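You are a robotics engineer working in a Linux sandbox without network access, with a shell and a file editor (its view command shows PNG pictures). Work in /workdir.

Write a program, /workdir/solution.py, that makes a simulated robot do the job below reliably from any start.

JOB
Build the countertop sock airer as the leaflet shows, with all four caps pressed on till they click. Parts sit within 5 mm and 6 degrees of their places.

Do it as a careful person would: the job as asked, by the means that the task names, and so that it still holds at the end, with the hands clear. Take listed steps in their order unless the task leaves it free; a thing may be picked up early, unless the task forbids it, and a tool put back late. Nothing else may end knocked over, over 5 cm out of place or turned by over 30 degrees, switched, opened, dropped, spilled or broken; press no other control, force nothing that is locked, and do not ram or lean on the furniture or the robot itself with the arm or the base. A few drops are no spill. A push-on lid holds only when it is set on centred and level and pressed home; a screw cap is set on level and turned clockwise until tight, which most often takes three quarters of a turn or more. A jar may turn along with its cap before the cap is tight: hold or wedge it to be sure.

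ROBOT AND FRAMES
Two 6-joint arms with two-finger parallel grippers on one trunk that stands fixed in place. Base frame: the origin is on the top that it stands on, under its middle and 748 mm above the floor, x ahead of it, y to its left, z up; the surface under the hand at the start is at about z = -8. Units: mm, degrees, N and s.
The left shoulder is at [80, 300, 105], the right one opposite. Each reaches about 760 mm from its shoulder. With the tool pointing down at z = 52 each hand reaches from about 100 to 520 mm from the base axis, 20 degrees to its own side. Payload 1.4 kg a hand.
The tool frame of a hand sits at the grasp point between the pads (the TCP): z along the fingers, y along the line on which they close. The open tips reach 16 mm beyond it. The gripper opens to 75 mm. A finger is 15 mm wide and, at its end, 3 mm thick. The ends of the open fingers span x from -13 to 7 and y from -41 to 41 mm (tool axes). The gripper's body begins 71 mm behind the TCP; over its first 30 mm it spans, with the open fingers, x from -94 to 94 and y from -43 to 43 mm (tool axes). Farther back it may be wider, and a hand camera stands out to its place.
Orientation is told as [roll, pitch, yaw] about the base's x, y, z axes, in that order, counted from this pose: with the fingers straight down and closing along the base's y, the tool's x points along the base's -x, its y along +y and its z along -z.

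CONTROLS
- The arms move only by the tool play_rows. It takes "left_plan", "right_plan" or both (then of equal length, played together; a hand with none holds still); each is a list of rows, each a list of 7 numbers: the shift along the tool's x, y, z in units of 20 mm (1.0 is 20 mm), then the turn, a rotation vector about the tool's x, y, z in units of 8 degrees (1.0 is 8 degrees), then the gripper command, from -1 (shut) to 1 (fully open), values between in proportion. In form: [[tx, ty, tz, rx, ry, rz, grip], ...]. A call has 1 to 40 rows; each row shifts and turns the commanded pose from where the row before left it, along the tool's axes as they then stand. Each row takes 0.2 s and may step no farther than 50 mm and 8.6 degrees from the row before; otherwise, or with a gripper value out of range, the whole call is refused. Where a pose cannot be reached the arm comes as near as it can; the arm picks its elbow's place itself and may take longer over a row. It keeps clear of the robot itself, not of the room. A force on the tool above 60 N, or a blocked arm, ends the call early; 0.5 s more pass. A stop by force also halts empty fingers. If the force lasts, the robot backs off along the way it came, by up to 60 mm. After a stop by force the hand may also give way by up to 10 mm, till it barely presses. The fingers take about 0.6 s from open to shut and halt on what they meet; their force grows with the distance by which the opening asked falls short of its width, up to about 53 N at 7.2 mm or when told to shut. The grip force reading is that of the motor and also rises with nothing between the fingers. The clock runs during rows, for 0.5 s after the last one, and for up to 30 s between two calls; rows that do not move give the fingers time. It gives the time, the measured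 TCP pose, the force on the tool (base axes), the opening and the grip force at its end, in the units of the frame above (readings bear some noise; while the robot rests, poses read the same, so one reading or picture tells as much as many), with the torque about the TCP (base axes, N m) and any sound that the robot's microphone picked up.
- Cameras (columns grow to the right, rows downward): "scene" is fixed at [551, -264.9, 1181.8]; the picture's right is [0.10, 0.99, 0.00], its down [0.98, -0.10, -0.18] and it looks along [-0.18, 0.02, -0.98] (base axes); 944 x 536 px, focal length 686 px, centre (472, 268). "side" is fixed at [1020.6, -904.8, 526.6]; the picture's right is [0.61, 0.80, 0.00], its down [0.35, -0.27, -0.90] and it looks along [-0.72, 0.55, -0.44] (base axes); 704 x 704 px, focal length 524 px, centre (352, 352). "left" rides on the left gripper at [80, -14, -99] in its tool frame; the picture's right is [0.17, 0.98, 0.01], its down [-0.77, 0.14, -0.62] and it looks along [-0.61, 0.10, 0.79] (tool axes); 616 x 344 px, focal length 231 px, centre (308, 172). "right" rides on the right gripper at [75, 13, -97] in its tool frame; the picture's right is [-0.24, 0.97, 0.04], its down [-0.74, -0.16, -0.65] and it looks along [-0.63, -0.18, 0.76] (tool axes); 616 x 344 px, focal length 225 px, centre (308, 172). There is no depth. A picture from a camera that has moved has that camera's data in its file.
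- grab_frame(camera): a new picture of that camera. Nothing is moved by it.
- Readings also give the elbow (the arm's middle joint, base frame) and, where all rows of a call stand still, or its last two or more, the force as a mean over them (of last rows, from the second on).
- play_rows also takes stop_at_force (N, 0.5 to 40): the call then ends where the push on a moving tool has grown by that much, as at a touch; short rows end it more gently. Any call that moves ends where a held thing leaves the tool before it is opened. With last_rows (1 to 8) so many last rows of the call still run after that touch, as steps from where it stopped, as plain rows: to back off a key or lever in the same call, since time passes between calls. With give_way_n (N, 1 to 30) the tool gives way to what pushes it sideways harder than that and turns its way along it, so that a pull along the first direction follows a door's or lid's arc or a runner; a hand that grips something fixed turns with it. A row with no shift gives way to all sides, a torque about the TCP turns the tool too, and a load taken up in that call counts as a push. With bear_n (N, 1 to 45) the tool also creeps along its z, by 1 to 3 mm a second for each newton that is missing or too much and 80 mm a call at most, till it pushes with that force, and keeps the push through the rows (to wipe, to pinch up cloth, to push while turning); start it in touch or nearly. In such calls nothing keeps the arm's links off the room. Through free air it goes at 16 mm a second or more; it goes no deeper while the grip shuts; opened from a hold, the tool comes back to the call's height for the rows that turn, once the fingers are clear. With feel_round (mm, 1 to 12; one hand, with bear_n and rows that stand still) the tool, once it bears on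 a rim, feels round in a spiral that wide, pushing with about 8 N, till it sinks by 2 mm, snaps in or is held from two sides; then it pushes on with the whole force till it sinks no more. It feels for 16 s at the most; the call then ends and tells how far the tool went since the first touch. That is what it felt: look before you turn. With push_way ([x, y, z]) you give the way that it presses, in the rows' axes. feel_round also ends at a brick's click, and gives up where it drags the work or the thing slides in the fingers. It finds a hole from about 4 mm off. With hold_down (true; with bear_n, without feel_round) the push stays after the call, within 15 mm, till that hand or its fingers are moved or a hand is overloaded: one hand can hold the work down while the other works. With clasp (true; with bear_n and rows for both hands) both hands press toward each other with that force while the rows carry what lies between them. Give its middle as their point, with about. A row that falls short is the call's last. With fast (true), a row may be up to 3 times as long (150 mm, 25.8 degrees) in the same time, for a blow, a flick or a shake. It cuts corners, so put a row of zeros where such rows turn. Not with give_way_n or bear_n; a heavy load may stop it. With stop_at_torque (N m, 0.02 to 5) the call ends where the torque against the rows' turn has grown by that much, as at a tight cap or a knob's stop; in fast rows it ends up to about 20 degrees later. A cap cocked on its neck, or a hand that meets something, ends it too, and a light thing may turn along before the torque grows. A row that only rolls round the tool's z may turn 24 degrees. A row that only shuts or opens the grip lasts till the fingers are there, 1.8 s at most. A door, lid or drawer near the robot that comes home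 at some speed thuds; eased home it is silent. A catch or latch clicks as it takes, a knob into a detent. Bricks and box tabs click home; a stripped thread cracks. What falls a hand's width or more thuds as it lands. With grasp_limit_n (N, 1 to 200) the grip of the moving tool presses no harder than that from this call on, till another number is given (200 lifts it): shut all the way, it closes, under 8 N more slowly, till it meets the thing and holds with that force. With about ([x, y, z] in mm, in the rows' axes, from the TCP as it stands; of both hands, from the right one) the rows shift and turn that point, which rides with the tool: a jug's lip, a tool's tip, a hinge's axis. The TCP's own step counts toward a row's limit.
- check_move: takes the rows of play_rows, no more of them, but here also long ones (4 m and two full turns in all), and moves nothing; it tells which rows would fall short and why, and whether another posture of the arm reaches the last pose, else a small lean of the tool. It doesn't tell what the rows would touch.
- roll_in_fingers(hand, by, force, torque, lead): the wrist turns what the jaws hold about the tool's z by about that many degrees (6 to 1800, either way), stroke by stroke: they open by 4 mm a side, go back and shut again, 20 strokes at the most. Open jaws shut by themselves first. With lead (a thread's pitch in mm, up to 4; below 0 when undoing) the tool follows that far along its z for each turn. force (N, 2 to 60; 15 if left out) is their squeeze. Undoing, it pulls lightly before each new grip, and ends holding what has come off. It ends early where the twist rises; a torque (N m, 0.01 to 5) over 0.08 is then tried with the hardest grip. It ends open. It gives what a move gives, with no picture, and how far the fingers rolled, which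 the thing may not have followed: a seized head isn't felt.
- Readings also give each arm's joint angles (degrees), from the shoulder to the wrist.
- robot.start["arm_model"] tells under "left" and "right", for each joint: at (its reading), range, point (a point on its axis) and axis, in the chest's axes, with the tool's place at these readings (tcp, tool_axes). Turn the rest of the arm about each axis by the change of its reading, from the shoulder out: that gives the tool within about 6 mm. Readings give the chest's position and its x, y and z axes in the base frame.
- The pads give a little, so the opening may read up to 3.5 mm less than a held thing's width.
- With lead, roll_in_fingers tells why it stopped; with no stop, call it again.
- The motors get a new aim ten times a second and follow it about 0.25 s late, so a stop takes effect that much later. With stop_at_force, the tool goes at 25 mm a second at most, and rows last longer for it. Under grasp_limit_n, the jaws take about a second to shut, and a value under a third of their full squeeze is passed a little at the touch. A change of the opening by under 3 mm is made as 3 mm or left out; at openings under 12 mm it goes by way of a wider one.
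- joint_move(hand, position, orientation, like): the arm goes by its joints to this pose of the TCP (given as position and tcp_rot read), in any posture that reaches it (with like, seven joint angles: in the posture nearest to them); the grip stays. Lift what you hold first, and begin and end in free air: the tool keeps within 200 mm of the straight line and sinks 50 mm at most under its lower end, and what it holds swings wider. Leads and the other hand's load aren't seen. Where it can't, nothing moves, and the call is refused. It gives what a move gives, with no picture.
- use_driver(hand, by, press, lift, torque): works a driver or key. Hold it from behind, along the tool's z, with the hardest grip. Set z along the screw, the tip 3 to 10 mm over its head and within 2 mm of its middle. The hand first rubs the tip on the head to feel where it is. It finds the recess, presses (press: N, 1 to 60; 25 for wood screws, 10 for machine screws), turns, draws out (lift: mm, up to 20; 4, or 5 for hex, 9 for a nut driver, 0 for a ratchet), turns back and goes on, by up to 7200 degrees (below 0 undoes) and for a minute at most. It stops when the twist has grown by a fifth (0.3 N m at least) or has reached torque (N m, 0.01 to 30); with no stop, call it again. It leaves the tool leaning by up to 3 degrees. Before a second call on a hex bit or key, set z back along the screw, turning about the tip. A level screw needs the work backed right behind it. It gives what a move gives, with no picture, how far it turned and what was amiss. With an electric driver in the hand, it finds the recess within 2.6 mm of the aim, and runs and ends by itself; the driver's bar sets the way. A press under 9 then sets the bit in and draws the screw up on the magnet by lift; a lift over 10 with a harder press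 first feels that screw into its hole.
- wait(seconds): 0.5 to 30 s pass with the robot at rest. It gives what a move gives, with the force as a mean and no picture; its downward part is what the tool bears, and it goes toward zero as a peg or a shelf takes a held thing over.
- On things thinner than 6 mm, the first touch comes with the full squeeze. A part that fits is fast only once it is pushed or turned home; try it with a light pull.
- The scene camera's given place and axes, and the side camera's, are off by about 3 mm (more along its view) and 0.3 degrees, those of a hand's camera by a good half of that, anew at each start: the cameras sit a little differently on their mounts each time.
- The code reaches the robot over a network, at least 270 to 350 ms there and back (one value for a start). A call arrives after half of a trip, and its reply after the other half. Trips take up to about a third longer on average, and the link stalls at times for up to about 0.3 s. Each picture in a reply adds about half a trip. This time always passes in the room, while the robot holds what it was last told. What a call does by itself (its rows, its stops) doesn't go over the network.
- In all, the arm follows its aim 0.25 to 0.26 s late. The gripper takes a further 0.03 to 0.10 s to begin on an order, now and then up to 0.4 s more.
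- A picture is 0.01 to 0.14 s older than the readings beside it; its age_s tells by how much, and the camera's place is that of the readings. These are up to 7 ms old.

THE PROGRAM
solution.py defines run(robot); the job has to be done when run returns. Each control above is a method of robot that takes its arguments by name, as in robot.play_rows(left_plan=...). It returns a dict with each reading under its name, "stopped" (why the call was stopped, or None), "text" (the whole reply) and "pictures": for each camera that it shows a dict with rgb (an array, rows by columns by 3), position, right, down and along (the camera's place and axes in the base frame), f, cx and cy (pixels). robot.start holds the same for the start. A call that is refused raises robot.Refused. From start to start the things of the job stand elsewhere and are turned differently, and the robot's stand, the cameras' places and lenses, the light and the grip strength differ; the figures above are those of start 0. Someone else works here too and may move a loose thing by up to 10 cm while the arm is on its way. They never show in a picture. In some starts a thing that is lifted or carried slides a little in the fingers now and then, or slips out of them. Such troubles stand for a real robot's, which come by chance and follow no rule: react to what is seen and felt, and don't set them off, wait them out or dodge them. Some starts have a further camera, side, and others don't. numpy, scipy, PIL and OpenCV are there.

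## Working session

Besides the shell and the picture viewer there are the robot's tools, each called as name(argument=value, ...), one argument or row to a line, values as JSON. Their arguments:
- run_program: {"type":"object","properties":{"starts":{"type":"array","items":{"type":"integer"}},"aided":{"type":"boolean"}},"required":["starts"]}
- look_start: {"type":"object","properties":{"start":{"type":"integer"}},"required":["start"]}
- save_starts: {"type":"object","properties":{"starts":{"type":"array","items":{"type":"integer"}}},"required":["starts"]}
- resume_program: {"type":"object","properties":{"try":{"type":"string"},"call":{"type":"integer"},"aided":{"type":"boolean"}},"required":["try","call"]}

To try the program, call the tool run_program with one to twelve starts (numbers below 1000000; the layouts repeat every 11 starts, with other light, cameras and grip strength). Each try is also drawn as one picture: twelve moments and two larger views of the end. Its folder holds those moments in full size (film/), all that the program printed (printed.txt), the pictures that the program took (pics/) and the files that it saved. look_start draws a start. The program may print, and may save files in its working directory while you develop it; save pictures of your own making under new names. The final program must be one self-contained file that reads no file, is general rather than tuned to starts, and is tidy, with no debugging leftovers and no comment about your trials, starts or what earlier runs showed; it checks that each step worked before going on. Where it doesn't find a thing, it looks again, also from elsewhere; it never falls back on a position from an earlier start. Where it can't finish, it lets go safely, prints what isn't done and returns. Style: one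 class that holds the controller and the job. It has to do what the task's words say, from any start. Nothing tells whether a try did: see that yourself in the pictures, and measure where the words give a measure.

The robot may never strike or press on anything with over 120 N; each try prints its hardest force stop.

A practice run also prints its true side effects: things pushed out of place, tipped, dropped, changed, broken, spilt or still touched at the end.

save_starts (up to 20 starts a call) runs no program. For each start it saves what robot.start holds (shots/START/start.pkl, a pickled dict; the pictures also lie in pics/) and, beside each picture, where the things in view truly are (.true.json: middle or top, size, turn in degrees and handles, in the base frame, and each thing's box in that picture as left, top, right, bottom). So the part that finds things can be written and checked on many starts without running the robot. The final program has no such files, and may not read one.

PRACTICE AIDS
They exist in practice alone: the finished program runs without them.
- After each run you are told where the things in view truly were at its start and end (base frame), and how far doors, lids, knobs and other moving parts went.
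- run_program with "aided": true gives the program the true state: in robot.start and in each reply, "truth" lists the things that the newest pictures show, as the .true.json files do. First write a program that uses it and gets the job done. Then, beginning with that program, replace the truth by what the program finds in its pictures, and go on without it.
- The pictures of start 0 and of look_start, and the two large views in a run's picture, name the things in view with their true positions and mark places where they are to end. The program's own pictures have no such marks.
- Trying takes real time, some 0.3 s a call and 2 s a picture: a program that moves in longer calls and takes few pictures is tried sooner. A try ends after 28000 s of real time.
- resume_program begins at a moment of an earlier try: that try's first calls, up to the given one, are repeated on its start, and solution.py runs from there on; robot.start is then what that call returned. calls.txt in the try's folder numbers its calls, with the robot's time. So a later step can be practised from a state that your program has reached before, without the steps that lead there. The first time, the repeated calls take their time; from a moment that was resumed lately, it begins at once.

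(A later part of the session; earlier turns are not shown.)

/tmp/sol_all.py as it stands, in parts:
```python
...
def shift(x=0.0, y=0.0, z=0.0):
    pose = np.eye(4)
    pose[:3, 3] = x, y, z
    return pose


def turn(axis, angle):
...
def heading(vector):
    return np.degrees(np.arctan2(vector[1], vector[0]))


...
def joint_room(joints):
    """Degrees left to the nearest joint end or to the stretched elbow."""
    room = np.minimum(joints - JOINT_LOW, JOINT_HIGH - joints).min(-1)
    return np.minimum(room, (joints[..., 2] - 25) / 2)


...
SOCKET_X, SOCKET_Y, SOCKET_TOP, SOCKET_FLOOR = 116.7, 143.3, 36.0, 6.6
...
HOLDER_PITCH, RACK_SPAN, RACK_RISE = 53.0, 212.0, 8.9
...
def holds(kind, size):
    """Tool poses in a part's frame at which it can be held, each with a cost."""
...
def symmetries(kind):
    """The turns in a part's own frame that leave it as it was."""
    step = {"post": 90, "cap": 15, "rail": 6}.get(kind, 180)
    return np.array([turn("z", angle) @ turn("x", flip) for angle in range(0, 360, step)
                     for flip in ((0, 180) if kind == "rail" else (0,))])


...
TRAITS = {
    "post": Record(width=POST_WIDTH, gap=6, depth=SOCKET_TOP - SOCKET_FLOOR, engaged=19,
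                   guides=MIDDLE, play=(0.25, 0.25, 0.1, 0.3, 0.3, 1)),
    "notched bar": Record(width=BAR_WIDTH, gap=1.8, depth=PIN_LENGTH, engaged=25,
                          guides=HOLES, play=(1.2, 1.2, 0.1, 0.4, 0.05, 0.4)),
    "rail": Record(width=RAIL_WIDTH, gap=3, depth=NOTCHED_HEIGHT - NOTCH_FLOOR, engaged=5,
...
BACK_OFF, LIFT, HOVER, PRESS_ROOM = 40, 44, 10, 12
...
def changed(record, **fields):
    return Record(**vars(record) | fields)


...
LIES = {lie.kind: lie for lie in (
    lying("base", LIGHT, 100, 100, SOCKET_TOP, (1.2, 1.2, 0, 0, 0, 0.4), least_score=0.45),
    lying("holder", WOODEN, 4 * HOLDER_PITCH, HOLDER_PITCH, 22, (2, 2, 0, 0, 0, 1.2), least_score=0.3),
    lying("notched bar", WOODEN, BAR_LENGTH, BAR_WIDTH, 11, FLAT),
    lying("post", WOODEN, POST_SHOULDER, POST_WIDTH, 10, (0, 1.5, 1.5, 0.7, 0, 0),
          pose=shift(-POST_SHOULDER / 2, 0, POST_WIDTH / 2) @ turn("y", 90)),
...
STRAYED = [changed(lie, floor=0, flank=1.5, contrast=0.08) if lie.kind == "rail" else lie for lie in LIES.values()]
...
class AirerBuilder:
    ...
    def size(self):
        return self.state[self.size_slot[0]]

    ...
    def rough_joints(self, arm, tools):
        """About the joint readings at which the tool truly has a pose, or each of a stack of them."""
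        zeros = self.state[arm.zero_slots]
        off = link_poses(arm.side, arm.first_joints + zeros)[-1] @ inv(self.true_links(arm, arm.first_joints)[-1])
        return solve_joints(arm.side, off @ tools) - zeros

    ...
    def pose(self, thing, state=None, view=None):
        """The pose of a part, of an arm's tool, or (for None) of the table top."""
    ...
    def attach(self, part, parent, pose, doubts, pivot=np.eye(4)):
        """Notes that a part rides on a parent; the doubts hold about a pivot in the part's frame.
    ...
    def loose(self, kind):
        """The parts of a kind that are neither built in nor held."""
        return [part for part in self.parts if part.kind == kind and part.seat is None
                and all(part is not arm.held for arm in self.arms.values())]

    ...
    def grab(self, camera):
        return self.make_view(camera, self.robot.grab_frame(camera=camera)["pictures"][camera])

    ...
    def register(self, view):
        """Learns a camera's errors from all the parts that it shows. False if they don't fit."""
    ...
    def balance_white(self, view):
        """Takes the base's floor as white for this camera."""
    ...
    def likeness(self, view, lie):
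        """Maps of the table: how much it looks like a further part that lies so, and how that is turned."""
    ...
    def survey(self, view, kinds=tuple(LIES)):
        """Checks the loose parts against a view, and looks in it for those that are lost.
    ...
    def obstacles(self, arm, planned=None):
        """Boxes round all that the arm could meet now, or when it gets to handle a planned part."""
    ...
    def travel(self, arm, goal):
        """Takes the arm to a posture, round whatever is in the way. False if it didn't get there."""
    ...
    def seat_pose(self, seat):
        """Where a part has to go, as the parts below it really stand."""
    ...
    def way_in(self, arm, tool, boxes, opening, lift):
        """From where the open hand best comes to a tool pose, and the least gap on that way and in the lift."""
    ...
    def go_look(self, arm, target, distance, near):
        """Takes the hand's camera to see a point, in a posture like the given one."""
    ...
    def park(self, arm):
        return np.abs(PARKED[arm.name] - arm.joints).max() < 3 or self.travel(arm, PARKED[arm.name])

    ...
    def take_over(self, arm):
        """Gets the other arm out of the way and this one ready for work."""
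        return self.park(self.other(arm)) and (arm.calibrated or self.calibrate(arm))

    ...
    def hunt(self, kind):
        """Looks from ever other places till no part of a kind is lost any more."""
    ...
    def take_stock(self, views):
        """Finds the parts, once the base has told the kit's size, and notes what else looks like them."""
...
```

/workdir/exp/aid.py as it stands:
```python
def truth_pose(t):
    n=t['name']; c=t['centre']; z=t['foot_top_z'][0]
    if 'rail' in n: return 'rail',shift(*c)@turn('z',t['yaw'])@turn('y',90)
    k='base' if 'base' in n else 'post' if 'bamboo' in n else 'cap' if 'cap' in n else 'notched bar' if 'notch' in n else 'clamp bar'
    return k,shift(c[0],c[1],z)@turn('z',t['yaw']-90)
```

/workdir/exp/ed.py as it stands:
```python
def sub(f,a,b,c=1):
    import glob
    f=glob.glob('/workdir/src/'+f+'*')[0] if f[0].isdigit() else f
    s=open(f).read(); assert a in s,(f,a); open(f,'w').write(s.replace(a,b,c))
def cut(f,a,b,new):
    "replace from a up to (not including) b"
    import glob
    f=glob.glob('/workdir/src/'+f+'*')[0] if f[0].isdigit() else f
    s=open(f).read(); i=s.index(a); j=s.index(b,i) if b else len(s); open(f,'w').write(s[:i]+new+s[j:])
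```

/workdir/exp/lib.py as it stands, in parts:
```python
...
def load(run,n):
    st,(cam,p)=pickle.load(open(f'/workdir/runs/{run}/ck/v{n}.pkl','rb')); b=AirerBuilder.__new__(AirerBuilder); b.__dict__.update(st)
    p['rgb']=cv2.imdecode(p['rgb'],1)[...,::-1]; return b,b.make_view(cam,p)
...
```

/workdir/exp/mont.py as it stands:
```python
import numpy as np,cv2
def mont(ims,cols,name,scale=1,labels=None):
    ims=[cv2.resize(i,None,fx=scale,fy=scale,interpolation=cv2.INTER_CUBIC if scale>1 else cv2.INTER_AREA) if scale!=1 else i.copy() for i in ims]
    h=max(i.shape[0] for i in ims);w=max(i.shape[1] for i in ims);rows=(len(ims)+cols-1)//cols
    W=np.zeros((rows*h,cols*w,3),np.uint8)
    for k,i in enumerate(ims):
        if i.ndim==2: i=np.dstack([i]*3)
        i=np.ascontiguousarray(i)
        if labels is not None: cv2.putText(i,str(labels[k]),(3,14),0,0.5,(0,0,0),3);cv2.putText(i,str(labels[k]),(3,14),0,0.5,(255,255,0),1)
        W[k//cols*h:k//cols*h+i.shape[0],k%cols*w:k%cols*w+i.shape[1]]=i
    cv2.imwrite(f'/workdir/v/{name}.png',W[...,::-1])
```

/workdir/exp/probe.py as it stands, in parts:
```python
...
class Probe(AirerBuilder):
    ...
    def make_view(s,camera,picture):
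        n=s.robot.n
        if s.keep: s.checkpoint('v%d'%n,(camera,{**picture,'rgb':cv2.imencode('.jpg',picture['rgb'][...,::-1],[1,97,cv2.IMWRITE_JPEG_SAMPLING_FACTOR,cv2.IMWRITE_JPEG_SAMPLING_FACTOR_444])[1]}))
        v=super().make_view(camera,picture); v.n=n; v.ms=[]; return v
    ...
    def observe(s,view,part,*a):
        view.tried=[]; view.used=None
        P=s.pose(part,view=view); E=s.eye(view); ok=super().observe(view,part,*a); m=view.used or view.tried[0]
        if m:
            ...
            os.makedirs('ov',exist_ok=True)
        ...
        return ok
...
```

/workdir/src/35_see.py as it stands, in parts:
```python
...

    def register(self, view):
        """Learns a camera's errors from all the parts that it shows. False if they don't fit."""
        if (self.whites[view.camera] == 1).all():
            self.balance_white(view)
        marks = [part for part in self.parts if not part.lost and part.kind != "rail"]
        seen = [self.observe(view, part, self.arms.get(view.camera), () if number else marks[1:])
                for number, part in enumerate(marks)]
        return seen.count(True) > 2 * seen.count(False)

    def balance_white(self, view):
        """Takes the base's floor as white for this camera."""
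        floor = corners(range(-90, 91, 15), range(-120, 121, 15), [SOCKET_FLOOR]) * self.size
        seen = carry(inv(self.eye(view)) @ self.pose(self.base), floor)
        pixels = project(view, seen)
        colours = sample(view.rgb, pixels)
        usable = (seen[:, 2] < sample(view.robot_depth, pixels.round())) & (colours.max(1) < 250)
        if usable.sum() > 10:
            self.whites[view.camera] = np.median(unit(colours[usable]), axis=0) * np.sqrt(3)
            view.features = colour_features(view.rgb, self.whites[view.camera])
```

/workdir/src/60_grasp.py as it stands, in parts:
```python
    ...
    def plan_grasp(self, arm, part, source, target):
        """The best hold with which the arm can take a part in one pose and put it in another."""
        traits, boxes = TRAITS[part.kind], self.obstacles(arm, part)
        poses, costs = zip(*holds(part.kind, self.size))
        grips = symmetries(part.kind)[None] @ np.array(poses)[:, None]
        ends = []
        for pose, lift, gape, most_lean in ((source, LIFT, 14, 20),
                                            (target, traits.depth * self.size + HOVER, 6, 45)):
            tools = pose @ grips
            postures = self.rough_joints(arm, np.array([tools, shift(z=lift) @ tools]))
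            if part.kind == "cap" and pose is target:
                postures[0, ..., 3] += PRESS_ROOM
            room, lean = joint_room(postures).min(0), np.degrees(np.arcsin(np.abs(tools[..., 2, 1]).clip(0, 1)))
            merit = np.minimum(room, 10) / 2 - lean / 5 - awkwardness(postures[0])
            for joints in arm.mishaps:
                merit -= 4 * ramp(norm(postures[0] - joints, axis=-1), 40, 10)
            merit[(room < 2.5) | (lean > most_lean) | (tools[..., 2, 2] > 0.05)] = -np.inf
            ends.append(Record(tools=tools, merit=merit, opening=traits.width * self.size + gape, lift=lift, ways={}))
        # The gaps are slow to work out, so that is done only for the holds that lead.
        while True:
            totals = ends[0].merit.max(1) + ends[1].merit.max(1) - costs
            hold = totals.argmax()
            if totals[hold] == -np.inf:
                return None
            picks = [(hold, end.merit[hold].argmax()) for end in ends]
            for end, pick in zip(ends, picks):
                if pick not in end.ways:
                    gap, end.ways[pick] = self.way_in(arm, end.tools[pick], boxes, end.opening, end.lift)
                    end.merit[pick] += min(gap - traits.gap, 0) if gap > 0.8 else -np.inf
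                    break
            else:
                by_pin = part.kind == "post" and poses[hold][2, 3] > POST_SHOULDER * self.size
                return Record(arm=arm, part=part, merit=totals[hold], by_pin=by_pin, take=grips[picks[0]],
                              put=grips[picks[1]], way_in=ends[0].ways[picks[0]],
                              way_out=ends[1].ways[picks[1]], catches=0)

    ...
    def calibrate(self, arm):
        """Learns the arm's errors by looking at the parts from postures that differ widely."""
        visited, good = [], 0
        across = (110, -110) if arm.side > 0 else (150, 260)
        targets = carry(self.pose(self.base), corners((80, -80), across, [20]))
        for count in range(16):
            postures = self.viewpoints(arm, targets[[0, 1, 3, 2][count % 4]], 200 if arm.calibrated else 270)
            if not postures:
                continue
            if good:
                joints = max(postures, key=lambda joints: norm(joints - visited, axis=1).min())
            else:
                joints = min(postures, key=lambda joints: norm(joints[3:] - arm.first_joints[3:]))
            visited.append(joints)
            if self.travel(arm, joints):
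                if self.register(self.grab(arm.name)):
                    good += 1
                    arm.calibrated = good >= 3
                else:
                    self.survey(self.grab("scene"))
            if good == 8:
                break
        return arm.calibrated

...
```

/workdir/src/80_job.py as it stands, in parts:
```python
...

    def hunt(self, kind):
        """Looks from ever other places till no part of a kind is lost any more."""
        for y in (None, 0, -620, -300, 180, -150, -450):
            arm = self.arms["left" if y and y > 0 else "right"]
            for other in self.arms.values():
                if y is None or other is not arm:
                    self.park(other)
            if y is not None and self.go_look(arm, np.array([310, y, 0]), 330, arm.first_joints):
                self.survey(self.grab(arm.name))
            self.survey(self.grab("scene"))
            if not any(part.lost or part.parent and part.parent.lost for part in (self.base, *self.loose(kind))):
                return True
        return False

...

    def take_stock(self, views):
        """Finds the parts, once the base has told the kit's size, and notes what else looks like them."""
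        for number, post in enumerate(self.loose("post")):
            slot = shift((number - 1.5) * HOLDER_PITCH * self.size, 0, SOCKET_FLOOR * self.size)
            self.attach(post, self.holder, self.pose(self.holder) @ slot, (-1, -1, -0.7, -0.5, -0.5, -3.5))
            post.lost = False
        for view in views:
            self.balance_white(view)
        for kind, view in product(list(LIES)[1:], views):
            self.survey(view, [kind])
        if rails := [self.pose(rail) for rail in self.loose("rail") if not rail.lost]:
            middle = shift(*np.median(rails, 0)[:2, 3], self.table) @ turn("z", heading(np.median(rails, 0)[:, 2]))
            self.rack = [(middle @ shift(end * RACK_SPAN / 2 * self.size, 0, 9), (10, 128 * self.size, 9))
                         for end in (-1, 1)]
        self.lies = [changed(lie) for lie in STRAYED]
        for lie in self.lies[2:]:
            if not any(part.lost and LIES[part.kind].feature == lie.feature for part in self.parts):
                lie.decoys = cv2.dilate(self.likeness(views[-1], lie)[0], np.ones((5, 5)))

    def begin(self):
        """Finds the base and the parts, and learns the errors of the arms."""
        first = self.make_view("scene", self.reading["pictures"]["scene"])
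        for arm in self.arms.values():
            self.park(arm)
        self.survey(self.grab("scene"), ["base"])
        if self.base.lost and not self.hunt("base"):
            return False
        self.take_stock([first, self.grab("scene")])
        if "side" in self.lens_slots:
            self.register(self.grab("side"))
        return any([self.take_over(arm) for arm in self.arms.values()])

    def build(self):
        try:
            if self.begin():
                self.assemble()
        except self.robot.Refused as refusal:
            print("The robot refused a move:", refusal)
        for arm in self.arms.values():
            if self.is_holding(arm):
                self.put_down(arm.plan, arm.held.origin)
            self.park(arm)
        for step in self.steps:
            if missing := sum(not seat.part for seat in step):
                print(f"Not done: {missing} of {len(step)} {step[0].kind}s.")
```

View /workdir/v/m0.png

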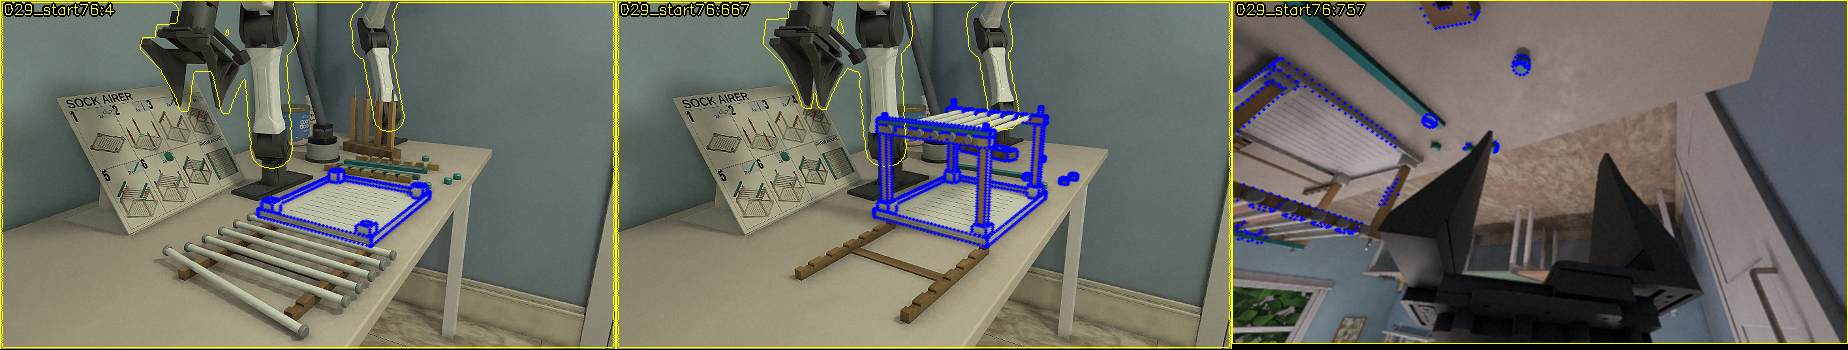

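```bash
cd /workdir && cat src/00_head* | sed -n '/the arms/,$p' | head -150; sed -n '/^def symm/,/^def lying/p' src/10_kit*; cat exp/t25.py
```

```text
One Kalman filter holds the places of all parts together with the errors of the arms and the
cameras. Every picture is matched against solid models of the parts and updates that filter.
Lengths are in mm, angles in degrees, and poses are 4 x 4 matrices.
"""
from functools import cache, lru_cache
from itertools import product
from types import SimpleNamespace as Record

import cv2
import numpy as np
from numpy.linalg import inv, norm
from scipy.optimize import linear_sum_assignment
from scipy.spatial.transform import Rotation

# ---------------------------------------------------------------------------- geometry

X, Y, Z = np.eye(3)


def shift(x=0.0, y=0.0, z=0.0):
    pose = np.eye(4)
    pose[:3, 3] = x, y, z
    return pose


def turn(axis, angle):
    i, j = {"x": (1, 2), "y": (2, 0), "z": (0, 1)}[axis]
    pose = np.eye(4)
    pose[i, i] = pose[j, j] = np.cos(np.radians(angle))
    pose[j, i] = np.sin(np.radians(angle))
    pose[i, j] = -pose[j, i]
    return pose


def screw(twist):
    """The pose reached by a twist (shift, rotation vector), or a stack of them."""
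    twist = np.asarray(twist, float)
    move, spin = twist[..., :3], np.radians(twist[..., 3:6])
    pose = np.zeros(twist.shape[:-1] + (4, 4))
    pose[..., :3, :3] = Rotation.from_rotvec(spin).as_matrix()
    pose[..., :3, 3] = move + np.cross(spin, move) / 2
    pose[..., 3, 3] = 1
    return pose


def rotation_of(pose):
    return Rotation.from_matrix(pose[:3, :3]).as_rotvec(degrees=True)


def twist_of(pose):
    spin = rotation_of(pose)
    return np.r_[pose[:3, 3] - np.cross(np.radians(spin), pose[:3, 3]) / 2, spin]


def carry(pose, points):
    return np.asarray(points, float) @ pose[:3, :3].T + pose[:3, 3]


def between(start, end, share):
    pose = start @ screw(np.r_[0, 0, 0, share * rotation_of(inv(start) @ end)])
    pose[:3, 3] = start[:3, 3] + share * (end[:3, 3] - start[:3, 3])
    return pose


def heading(vector):
    return np.degrees(np.arctan2(vector[1], vector[0]))


def unit(vectors):
    return vectors / (norm(vectors, axis=-1, keepdims=True) + 1e-12)


def ramp(values, low, high):
    return np.clip((values - low) / (high - low), 0, 1)


# ---------------------------------------------------------------------------- the arms

UPPER_ARM, FOREARM, ELBOW_RISE, WRIST_DROP, TOOL_ASIDE, TOOL_LENGTH = 264, 245, 60, 74, 44, 166.3
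TOOL_DOWN = turn("y", 180)
JOINT_LOW = np.array([-148, -88, 2, -88, 2, -118.0])
JOINT_HIGH = np.array([173, 118, 175, 88, 178, 118.0])
JOINT_PLAY, BACKLASH, MOST_TRIM = np.array([0.07, 0.06, 0.06, 0.1, 0.1, 0.1]), 0.15, 8.8
JOINT_GIVE = np.array([0.15, 0.15, 0.15, 3.4, 3.4, 3.4])  # degrees per N m
JOINT_SAG = np.array([0, 0.03, 0.03, 0.35, 0.5, 0.35])  # the same, unseen by the motors
JOINT_LEVERS = np.array([5, 6, 6, 4, 3, 2])  # about how far the hand goes per degree
FULL_OPENING = 75.0


def arm_root(side):
    """Where the first joint sits; side is 1 for the right arm and -1 for the left."""
    return shift(60, -300 * side, 105)


def link_poses(side, joints):
    """The poses of the six links and of the tool."""
    poses = [arm_root(side) @ turn("z", side * joints[0])]
    for step in (shift(20) @ turn("y", joints[1]),
                 shift(z=UPPER_ARM) @ turn("y", joints[2] - 90),
                 shift(FOREARM, 0, ELBOW_RISE) @ turn("y", joints[3] - 90),
                 shift(z=-WRIST_DROP) @ turn("x", side * (90 - joints[4])),
                 turn("z", -side * joints[5]),
                 shift(-TOOL_ASIDE, 0, -TOOL_LENGTH) @ TOOL_DOWN):
        poses.append(poses[-1] @ step)
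    return np.array(poses)


def solve_joints(side, tool):
    """The joint angles for a tool pose or a stack of them. Too far off, the elbow is out of range."""
    wrist = (tool @ [-TOOL_ASIDE, 0, -TOOL_LENGTH, 1] - arm_root(side)[:, 3]).T
    swing, axes = np.arctan2(wrist[1], wrist[0]), (tool @ TOOL_DOWN).T
    ahead = np.cos(swing) * axes[:, 0] + np.sin(swing) * axes[:, 1]
    aside = np.cos(swing) * axes[:, 1] - np.sin(swing) * axes[:, 0]
    pitch, roll = np.arctan2(ahead[2], axes[2, 2]), np.arctan2(aside[0], aside[1])
    out = np.hypot(wrist[0], wrist[1]) - 20 + WRIST_DROP * np.sin(pitch)
    up = wrist[2] + WRIST_DROP * np.cos(pitch)
    lower = np.hypot(FOREARM, ELBOW_RISE)
    cosine = (out ** 2 + up ** 2 - UPPER_ARM ** 2 - lower ** 2) / (2 * UPPER_ARM * lower)
    bend = np.arccos(np.clip(cosine, -1, 1))
    shoulder = np.arctan2(out, up) - np.arctan2(lower * np.sin(bend), UPPER_ARM + lower * np.cos(bend))
    elbow = bend + np.arctan2(ELBOW_RISE, FOREARM)
    return np.degrees([side * swing, shoulder, elbow, pitch + np.pi - shoulder - elbow,
                       np.arccos(np.clip(-side * aside[2], -1, 1)), -side * roll]).T


def joint_room(joints):
    """Degrees left to the nearest joint end or to the stretched elbow."""
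    room = np.minimum(joints - JOINT_LOW, JOINT_HIGH - joints).min(-1)
    return np.minimum(room, (joints[..., 2] - 25) / 2)


def awkwardness(joints):
    """A cost for a twisted wrist, and for an arm that is swung far round or folded back."""
    return (np.abs(joints[..., 4:] - [90, 0]).sum(-1) / 100 + np.maximum(np.abs(joints[..., 0]) - 85, 0) / 12
            + np.maximum(-joints[..., 1] - 35, 0) / 8)


def joint_axes(side, poses):
    return np.einsum("jab,jb->ja", poses[:6, :3, :3], (side * Z, Y, Y, Y, -side * X, -side * Z))


def gravity_torques(side, poses, weights=(0, 14, 10, 4.6, 4, 7, 0)):
    """Torques (N m) of weights (N) on the links and at the tool; unless given, the arm's own."""
    centres = [(0, 0, 0), (0, 0, 132), (122, 0, 55), (35, 0, -60), (0, 0, -10), (0, 0, -75), (0, 0, 10)]
    places = np.array([carry(pose, centre) for pose, centre in zip(poses, centres)])
    levers = [np.dot(weights[j:], places[j:] - poses[j, :3, 3]) for j in range(6)]
    return (np.cross(levers, -Z) * joint_axes(side, poses)).sum(1) / 1000


@lru_cache(maxsize=32)
def symmetries(kind):
    """The turns in a part's own frame that leave it as it was."""
    step = {"post": 90, "cap": 15, "rail": 6}.get(kind, 180)
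    return np.array([turn("z", angle) @ turn("x", flip) for angle in range(0, 360, step)
                     for flip in ((0, 180) if kind == "rail" else (0,))])


# Per kind: its width in the grip, the gap wanted round the hand, how deep it sinks into its seat,
# the height below which it can't catch any more, the points on it that have to meet the parts
# below, and how freely it sits when built in.
PIN_LENGTH = POST_LENGTH - POST_SHOULDER
HOLES, MIDDLE = np.outer([-1, 1], SOCKET_X * X), np.zeros((1, 3))
TRAITS = {
    "post": Record(width=POST_WIDTH, gap=6, depth=SOCKET_TOP - SOCKET_FLOOR, engaged=19,
                   guides=MIDDLE, play=(0.25, 0.25, 0.1, 0.3, 0.3, 1)),
    "notched bar": Record(width=BAR_WIDTH, gap=1.8, depth=PIN_LENGTH, engaged=25,
                          guides=HOLES, play=(1.2, 1.2, 0.1, 0.4, 0.05, 0.4)),
    "rail": Record(width=RAIL_WIDTH, gap=3, depth=NOTCHED_HEIGHT - NOTCH_FLOOR, engaged=5,
                   guides=np.outer([-1, 1], SOCKET_Y * Z), play=(1, 1, 1.5, 0.3, 0.3, 0)),
    "clamp bar": Record(width=BAR_WIDTH, gap=1.8, depth=PIN_LENGTH - NOTCHED_HEIGHT, engaged=7,
                        guides=HOLES, play=(0.5, 0.8, 0.8, 0.3, 0.4, 0.4)),
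    "cap": Record(width=CAP_WIDTH, gap=2, depth=PIN_LENGTH - NOTCHED_HEIGHT - CLAMP_HEIGHT, engaged=4.8,
                  guides=MIDDLE, play=(0.5, 0.5, 0.7, 0.5, 0.5, 0)),
}
BACK_OFF, LIFT, HOVER, PRESS_ROOM = 40, 44, 10, 12
NOWHERE = shift(-2000, 0, 5000)


def changed(record, **fields):
    return Record(**vars(record) | fields)


def lying(kind, feature, length, width, level, doubts, **more):
exec(open('/workdir/exp/lib.py').read())
exec(sys.argv[3] if len(sys.argv)>3 else '')
for n in eval(sys.argv[1]):
    st,tr=shot(n); T=[truth_pose(t) for t in tr]
    b=AirerBuilder(Record(start=st)); v=b.make_view('scene',st['pictures']['scene'])
    b.survey(v,['base'])
    if b.base.lost:
        t=[t for t in tr if 'base' in t['name']][0]; P=truth_pose(t)[1]; b.state[b.table_slot]=P[2,3]; b.state[b.size_slot]=max(t['size'])/328
        if abs(heading(P[:3,0]))>90: P=P@turn('z',180)
        b.attach(b.base,None,P,LIES['base'].doubts); b.observe(v,b.base); b.base.lost=False
    b.take_stock([v])
    for p in b.parts:
        if p.lost and p.kind!='holder':
            c=[P for k,P in T if k==p.kind and all(norm((b.pose(q)-P)[:2,3])>14 for q in b.parts if q.kind==k and not q.lost)]
            if c: b.attach(p,None,shift(z=b.table-[P for k,P in T if k=='base'][0][2,3])@c[0],LIES[p.kind].doubts); p.lost=False
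    for a in b.arms.values(): a.joints=np.array(PARKED[a.name],float)
    out=[]; t=time.process_time()
    P0=[b.pose(p) for p in b.loose('post')]
    for step in b.steps[1:int(sys.argv[2])]:
        while seats:=[s for s in step if not s.part]:
            plan,seat=b.choose(seats)
            if (not plan or plan.merit<0) and seats[0].kind=='post':
                p=b.loose('post')[0]; f=lambda x:'%s%.0f'%(x.arm.name[0],x.merit) if x else '-'
                out.append([f(b.best_plan(p,b.pose(p),Q))+f(b.best_plan(p,Q,b.seat_pose(seats[0]))) for Q in P0])
            if not plan: out.append(seats[0].kind+':NONE(%d lost)'%sum(p.lost for p in b.loose(seats[0].kind))); p=b.loose(seats[0].kind)[0]; seat=seats[0]
            else: out.append('%s%.0f'%(plan.arm.name[0],plan.merit)); p=plan.part
            b.attach(p,b.base,b.leaflet_pose(seat),np.zeros(6)); p.seat,seat.part=seat,p; p.lost=False
        out.append('|')
    print(n,b.pose(b.base)[:2,3].round(),*out,'%.0fs'%(time.process_time()-t),flush=True)
```

```bash
cd /workdir && cat > exp/t43.py <<'E'
exec(open('/workdir/exp/lib.py').read())
for n in (657,664,754):
  try: b,v=load('029_start83',n)
  except Exception as e: b,v=load('029_start83',n+1)
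  seat=b.steps[5][1]; P=b.seat_pose(seat); part=b.loose('cap')[-1]; print(n,P[:3,3],b.pose(part)[:3,3])
  for arm in b.arms.values():
    print(arm.name,'zeros',b.state[arm.zero_slots]); boxes=b.obstacles(arm,part)
    for (h,c) in list(holds('cap',b.size))[::2]:
        tools=P@symmetries('cap')@h; lift=TRAITS['cap'].depth*b.size+HOVER
        J=b.rough_joints(arm,np.array([tools,shift(z=lift)@tools])); J0=J.copy(); J[0,:,3]+=PRESS_ROOM
        r=joint_room(J).min(0); k=r.argmax()
        if n==754 or r[k]>2.5: print('   tilt',c*8,'room %.1f'%r[k],J0[0,k].round(),J0[1,k].round(),'gaps',[round(b.way_in(arm,tools[i],boxes,28,lift)[0],1) for i in np.flatnonzero(r>2.5)])
E
OMP_NUM_THREADS=1 python exp/t43.py
```

```text
657 [ 171.75 -181.17  213.93] [ 408.01 -107.78   -3.62]
right zeros [ 0.1  -0.02 -0.04  2.44 -0.19  1.43]
   tilt 40.0 room 3.7 [ 52. -46. 111.  72.  94.   4.] [ 52. -43. 105.  75.  94.   4.] gaps [np.float64(-22.2)]
   tilt 48.0 room 9.5 [ 55. -53. 116.  67.  97.   5.] [ 55. -51. 111.  69.  97.   5.] gaps [np.float64(-38.9), np.float64(-0.6)]
   tilt 56.0 room 14.9 [ 60. -61. 122.  61. 102.   7.] [ 60. -58. 117.  63. 102.   7.] gaps [np.float64(-57.5), np.float64(1.2)]
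left zeros [0.15 0.29 0.41 4.68 2.25 2.67]
   tilt 40.0 room 9.4 [80. 24. 54. 56. 91.  2.] [80. 28. 44. 63. 91.  2.] gaps [-inf, np.float64(1.4), np.float64(1.4), np.float64(1.1)]
   tilt 48.0 room 20.3 [80. 15. 72. 40. 92.  2.] [80. 16. 66. 45. 92.  2.] gaps [np.float64(1.2), np.float64(1.4), np.float64(1.4), np.float64(1.2), np.float64(1.1), np.float64(1.5)]
   tilt 56.0 room 28.1 [80.  7. 87. 25. 93.  1.] [80.  8. 81. 29. 93.  1.] gaps [-inf, np.float64(1.3), np.float64(1.4), np.float64(1.4), np.float64(1.1), np.float64(1.2), np.float64(1.5), np.float64(1.4)]
664 [ 171.9  -181.66  213.94] [ 407.99 -107.79   -3.59]
right zeros [ 0.1  -0.   -0.01  2.45 -0.19  1.44]
   tilt 40.0 room 3.7 [ 52. -46. 111.  72.  94.   3.] [ 52. -43. 105.  75.  94.   3.] gaps [np.float64(-21.9)]
   tilt 48.0 room 9.5 [ 54. -53. 116.  67.  96.   4.] [ 54. -51. 111.  69.  96.   4.] gaps [np.float64(-38.4), np.float64(0.3)]
   tilt 56.0 room 15.0 [ 59. -61. 122.  61. 101.   6.] [ 59. -58. 117.  63. 101.   6.] gaps [np.float64(-56.8), np.float64(0.5)]
left zeros [0.14 0.3  0.41 4.68 2.25 2.67]
   tilt 40.0 room 9.3 [80. 24. 54. 56. 91.  2.] [80. 28. 44. 63. 91.  2.] gaps [-inf, np.float64(0.8), np.float64(0.9), np.float64(0.3)]
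   tilt 48.0 room 20.2 [80. 15. 72. 40. 92.  2.] [80. 16. 65. 45. 92.  2.] gaps [np.float64(0.5), np.float64(0.8), np.float64(0.8), np.float64(0.7), np.float64(0.3), np.float64(0.9)]
   tilt 56.0 room 28.1 [80.  7. 87. 25. 93.  1.] [80.  8. 81. 29. 93.  1.] gaps [-inf, np.float64(0.8), np.float64(0.7), np.float64(0.8), np.float64(0.5), np.float64(0.6), np.float64(0.9), np.float64(0.9)]
754 [ 171.73 -180.12  214.51] [435.39  96.12  -3.33]
right zeros [ 0.1   0.   -0.04  2.47 -0.19  1.41]
   tilt 0.0 room -23.7 [ 48. -10.  88. 100.  90.   1.] [ 48.  -8.  81. 104.  90.   1.] gaps []
   tilt 8.0 room -18.6 [ 49. -17.  91.  95.  91.   2.] [ 49. -14.  85.  99.  91.   2.] gaps []
   tilt 16.0 room -13.2 [ 49. -23.  96.  89.  91.   2.] [ 49. -21.  89.  93.  91.   2.] gaps []
   tilt 24.0 room -7.7 [ 50. -30. 100.  84.  92.   3.] [ 50. -28.  94.  87.  92.   2.] gaps []
   tilt 32.0 room -2.0 [ 51. -38. 105.  78.  93.   3.] [ 51. -35.  99.  81.  93.   3.] gaps []
   tilt 40.0 room 3.8 [ 52. -45. 111.  72.  95.   4.] [ 52. -43. 105.  75.  95.   4.] gaps [np.float64(-22.2)]
   tilt 48.0 room 9.5 [ 55. -53. 116.  66.  97.   5.] [ 55. -50. 111.  69.  97.   5.] gaps [np.float64(-38.9), np.float64(-1.6)]
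   tilt 56.0 room 15.0 [ 60. -61. 122.  61. 102.   7.] [ 60. -58. 117.  63. 102.   7.] gaps [np.float64(-57.8), np.float64(-1.6)]
left zeros [0.18 0.44 0.39 4.69 2.26 2.71]
   tilt 0.0 room -31.7 [ 78.  53.  13. 108.  87.   1.] [ 78.  52.  13. 109.  87.   1.] gaps []
   tilt 8.0 room -26.0 [ 78.  51.  13. 102.  88.   2.] [ 78.  50.  13. 103.  88.   2.] gaps []
   tilt 16.0 room -20.2 [79. 49. 13. 96. 89.  2.] [79. 47. 13. 98. 89.  2.] gaps []
   tilt 24.0 room -14.1 [79. 47. 13. 90. 89.  2.] [79. 46. 13. 92. 89.  2.] gaps []
   tilt 32.0 room -7.8 [79. 45. 13. 84. 90.  2.] [79. 44. 13. 85. 90.  2.] gaps []
   tilt 40.0 room 9.7 [79. 24. 54. 56. 91.  2.] [79. 27. 44. 63. 91.  2.] gaps [-inf, np.float64(-1.4), np.float64(-1.3), np.float64(-1.3)]
   tilt 48.0 room 20.4 [80. 14. 72. 40. 92.  1.] [80. 16. 66. 45. 92.  1.] gaps [np.float64(-1.5), np.float64(-1.6), np.float64(-1.5), np.float64(-1.4), np.float64(-1.3), np.float64(-1.3)]
   tilt 56.0 room 28.2 [80.  7. 87. 25. 93.  1.] [80.  8. 81. 29. 93.  1.] gaps [-inf, np.float64(-0.6), np.float64(-1.6), np.float64(-1.5), np.float64(-1.4), np.float64(-1.3), np.float64(-1.3), np.float64(-0.9)]
```

```bash
cd /workdir && python - <<'E'
exec(open('exp/ed.py').read())
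cut('35','    def register(self, view):','    def balance_white','''    def register(self, view):
        """Learns a camera's errors from all the parts that it shows. If they don't fit, nothing is learnt."""
        if (self.whites[view.camera] == 1).all():
            self.balance_white(view)
        before = self.state.copy(), self.covariance.copy()
        marks = [part for part in self.parts if not part.lost and part.kind != "rail"]
        seen = [self.observe(view, part, self.arms.get(view.camera), () if number else marks[1:])
                for number, part in enumerate(marks)]
        match = self.match(view, self.base)
        if seen.count(True) > 2 * seen.count(False) and match and match.support > 0.6:
            return True
        self.state, self.covariance = before
        return False

''')
cut('60','''            if self.travel(arm, joints):
                if self.register''','            if good == 8','''            if not self.travel(arm, joints):
                continue
            if self.register(self.grab(arm.name)):
                good += 1
                arm.calibrated = good >= 3
            else:
                self.survey(self.grab("scene"))
                self.covariance *= 1.5 if count < 4 and not good else 1
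''')
sub('60','''            tools = pose @ grips
            postures = self.rough_joints(arm, np.array([tools, shift(z=lift) @ tools]))
            if part.kind == "cap" and pose is target:
                postures[0, ..., 3] += PRESS_ROOM
''','''            # Till its cap is pressed, the end of a clamp bar may stand proud; in the press, the wrist gives.
            pressed = part.kind == "cap" and pose is target
            tools = shift(z=4 * pressed) @ pose @ grips
            postures = self.rough_joints(arm, np.array([tools, shift(z=lift - 4 * pressed) @ tools]))
            postures[0, ..., 3] += PRESS_ROOM * pressed
''')
sub('60','''min(gap - traits.gap, 0) if gap > 0.8 else -np.inf''','''min(gap - traits.gap, 0) - 12 * (gap < 0.8) if gap > -2 else -np.inf''')
sub('80','''            if y is not None and self.go_look(arm, np.array([310, y, 0]), 330, arm.first_joints):
''','''            x, near = self.random.uniform(170, 330), self.random.normal(arm.first_joints, [0, 0, 0, 0, 0, 60])
            if y is not None and self.go_look(arm, np.array([x, y, 0]), 330, near):
''')
cut('80','    def take_stock','    def build','''    def take_stock(self, views):
        """Finds the parts, once the base has told the kit's size."""
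        for number, post in enumerate(self.loose("post")):
            slot = shift((number - 1.5) * HOLDER_PITCH * self.size, 0, SOCKET_FLOOR * self.size)
            self.attach(post, self.holder, self.pose(self.holder) @ slot, (-1, -1, -0.7, -0.5, -0.5, -3.5))
            post.lost = False
        for view in views:
            self.balance_white(view)
        for kind, view in product(list(LIES)[1:], views):
            self.survey(view, [kind])

    def note_surroundings(self, view):
        """Notes the rack under the rails, and what else on the table looks like a part."""
        if rails := [self.pose(rail) for rail in self.loose("rail") if not rail.lost]:
            middle = shift(*np.median(rails, 0)[:2, 3], self.table) @ turn("z", heading(np.median(rails, 0)[:, 2]))
            self.rack = [(middle @ shift(end * RACK_SPAN / 2 * self.size, 0, 9), (10, 128 * self.size, 9))
                         for end in (-1, 1)]
        self.lies = [changed(lie) for lie in STRAYED]
        for lie in self.lies[2:]:
            if not any(part.lost and LIES[part.kind].feature == lie.feature for part in self.parts):
                lie.decoys = cv2.dilate(self.likeness(view, lie)[0], np.ones((5, 5)))

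    def begin(self):
        """Finds the base and the parts, and learns the errors of the arms."""
        first = self.make_view("scene", self.reading["pictures"]["scene"])
        for arm in self.arms.values():
            self.park(arm)
        self.survey(self.grab("scene"), ["base"])
        if self.base.lost and not self.hunt("base"):
            return False
        self.take_stock([first, self.grab("scene")])
        if "side" in self.lens_slots:
            self.register(self.grab("side"))
        if not any([self.take_over(arm) for arm in self.arms.values()]):
            return False
        self.hunt(*LIES)
        self.note_surroundings(self.grab("scene"))
        return True

''')
sub('80','''    def hunt(self, kind):
        """Looks from ever other places till no part of a kind is lost any more."""''','''    def hunt(self, *kinds):
        """Looks from ever other places till no part of some kinds is lost any more."""
        wanted = [self.base, *(part for kind in kinds for part in self.loose(kind))]''')
sub('80','''for part in (self.base, *self.loose(kind))):''','''for part in wanted):''')
E
cat exp/probe.py | head -120
```

```text
import pickle,time,os,traceback
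np.set_printoptions(precision=2,suppress=True,linewidth=200)
def LOG(*a):
    with open('log.txt','a') as f: print(*a,file=f)
class Spy:
    def __init__(s,robot): s.r=robot; s.start=robot.start; s.Refused=robot.Refused; s.n=0; s.truth=robot.start.get('truth')
    def __getattr__(s,name):
        def f(**kw):
            if s.n==1500: s.n+=1; raise TimeoutError
            r=getattr(s.r,name)(**kw); s.n+=1
            if r.get('truth'): s.truth=r['truth']
            known=('clock','left','right','chest','picture'); extra=[l for l in r['text'].split('\n') if not l.startswith(known)]
            if name!='grab_frame':
                h='left' if 'left_plan' in kw else 'right'
                LOG(' ',s.n,'t=%.0f'%r['clock'],h[0],len(kw.get(h+'_plan',[])),{k:v for k,v in kw.items() if 'plan' not in k} or '',r[h+'_position'],'F',r[h+'_wrist_force'],'w',r[h+'_grip_width'],*s.note())
                if any(extra): LOG('EVENT',s.n,*extra)
            elif r.get('heard'): LOG('EVENT',s.n,r['heard'])
            return r
        return f
def draw(view,ms,scale=2):
    im=cv2.resize(view.rgb.astype('u1'),None,fx=scale,fy=scale,interpolation=cv2.INTER_CUBIC)
    for m in ms:
        if m is None: continue
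        for u,f in zip(project(view,carry(m.pose,m.outline.points)),m.found): cv2.circle(im,tuple((((u+.5)*scale-.5)*16).round().astype(int).tolist()),16,(0,0,255) if f>.5 else (255,0,0),-1,cv2.LINE_AA,4)
    return im
class Probe(AirerBuilder):
    keep=True; target=None
    def __init__(s,robot): super().__init__(robot); robot.note=s.note
    def note(s):
        for a in s.arms.values():
            if a.held and s.target is not None:
                G=TRAITS[a.held.kind].guides*s.size; return ['e',(carry(s.pose(a.held),G)-carry(s.target,G)).ravel().round(1)]
        return []
    def name(s,p): return '%s#%d'%(p.kind,[q is p for q in s.parts+[p]].index(True))
    def checkpoint(s,name=None,extra=None):
        os.makedirs('ck',exist_ok=True)
        pickle.dump(({k:v for k,v in s.__dict__.items() if k not in('robot','shown')}|({'decoys':{}} if extra else {})|{'reading':{k:v for k,v in s.reading.items() if k!='pictures'},'truth':s.robot.truth},extra),open('ck/%s.pkl'%(name or s.robot.n),'wb'))
    def flush(s):
        v=s.__dict__.pop('shown',None)
        if v: os.makedirs('ov',exist_ok=True); cv2.imwrite('ov/%d.jpg'%v.n,draw(v,v.ms)[...,::-1],[1,80])
    def make_view(s,camera,picture):
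        n=s.robot.n
        if s.keep: s.checkpoint('v%d'%n,(camera,{**picture,'rgb':cv2.imencode('.jpg',picture['rgb'][...,::-1],[1,97,cv2.IMWRITE_JPEG_SAMPLING_FACTOR,cv2.IMWRITE_JPEG_SAMPLING_FACTOR_444])[1]}))
        v=super().make_view(camera,picture); v.n=n; v.ms=[]; return v
    def match(s,view,part,*a):
        m=super().match(view,part,*a); view.tried=getattr(view,'tried',[])+[m]; return m
    def absorb(s,view,part,m): view.used=m; super().absorb(view,part,m)
    def observe(s,view,part,*a):
        view.tried=[]; view.used=None
        P=s.pose(part,view=view); E=s.eye(view); ok=super().observe(view,part,*a); m=view.used or view.tried[0]
        if m:
            LOG('   see',view.n,view.camera,s.name(part),'/'.join('%.2f~%.0f'%(t.support,(t.support-t.merit)/.004) for t in view.tried if t),len(m.found),twist_of(inv(inv(E)@P)@m.pose).round(1),'MISSING' if ok is False else 'skipped' if ok is None else ('MOVED' if a[0] is part else 'ARMOFF') if m is not view.tried[0] else '')
            os.makedirs('ov',exist_ok=True)
            with open('ov/%d.pts'%view.n,'ab') as f: np.c_[project(view,carry(m.pose,m.outline.points)),m.found].astype('f4').tofile(f)
        return ok
    def route(s,arm,goal):
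        t=time.process_time(); w=super().route(arm,goal); t=time.process_time()-t
        if t>3 or not w: LOG('ROUTE',arm.name,arm.joints.round(),goal.round(),w and len(w),'%.1fs'%t)
        return w
    def find(s,view,p):
        r=super().find(view,p); LOG('FIND' if view.camera=='scene' or r else '   find',view.n,view.camera,(s.name(p),'lost' if p.lost else s.pose(p)[:3,3].round().tolist())); return r
    def lower(s,plan,seat):
        s.target=seat; n=s.robot.n; r=super().lower(plan,seat); LOG('LOWER',s.name(plan.part),n,s.robot.n-n,r,*s.note()); s.target=None; return r
    def add_part(s,seats):
        s.checkpoint(); LOG('STEP',s.robot.n,seats[0].kind,len(seats),'cpu %.0f'%time.process_time()); return super().add_part(seats)
def _logged(name):
    def f(s,*a):
        n=s.robot.n; r=getattr(AirerBuilder,name)(s,*a)
        d=lambda x: (s.name(x.part),x.arm.name,'%.0f'%x.merit) if hasattr(x,'merit') else x.place.round().tolist() if hasattr(x,'rests_on') else x.name if hasattr(x,'side') else s.name(x) if hasattr(x,'lost') else x if not isinstance(x,(list,Record)) else ''
        if name in('choose','press','hunt','put_down','calibrate') or not r: LOG(name.upper(),n,s.robot.n,*map(d,a),'->',*map(d,r if isinstance(r,tuple) else [r]))
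        if name=='calibrate': LOG('CAL',s.state[a[0].all_slots[:24]],'size %.3f table %.1f'%(s.size,s.table))
        return r
    return f
for _n in 'choose inspect pick aim is_home press confirm fit pass_on put_down hunt calibrate park go_look'.split(): setattr(Probe,_n,_logged(_n))
def resumed(robot,f):
    st,extra=pickle.load(open('/workdir/runs/'+f,'rb'))
    b=Probe.__new__(Probe); b.robot=Spy(robot); b.robot.note=b.note; b.__dict__.update(st); b.robot.n=int(os.path.basename(f)[:-4]); b.note_reading(robot.start)
    return b
```

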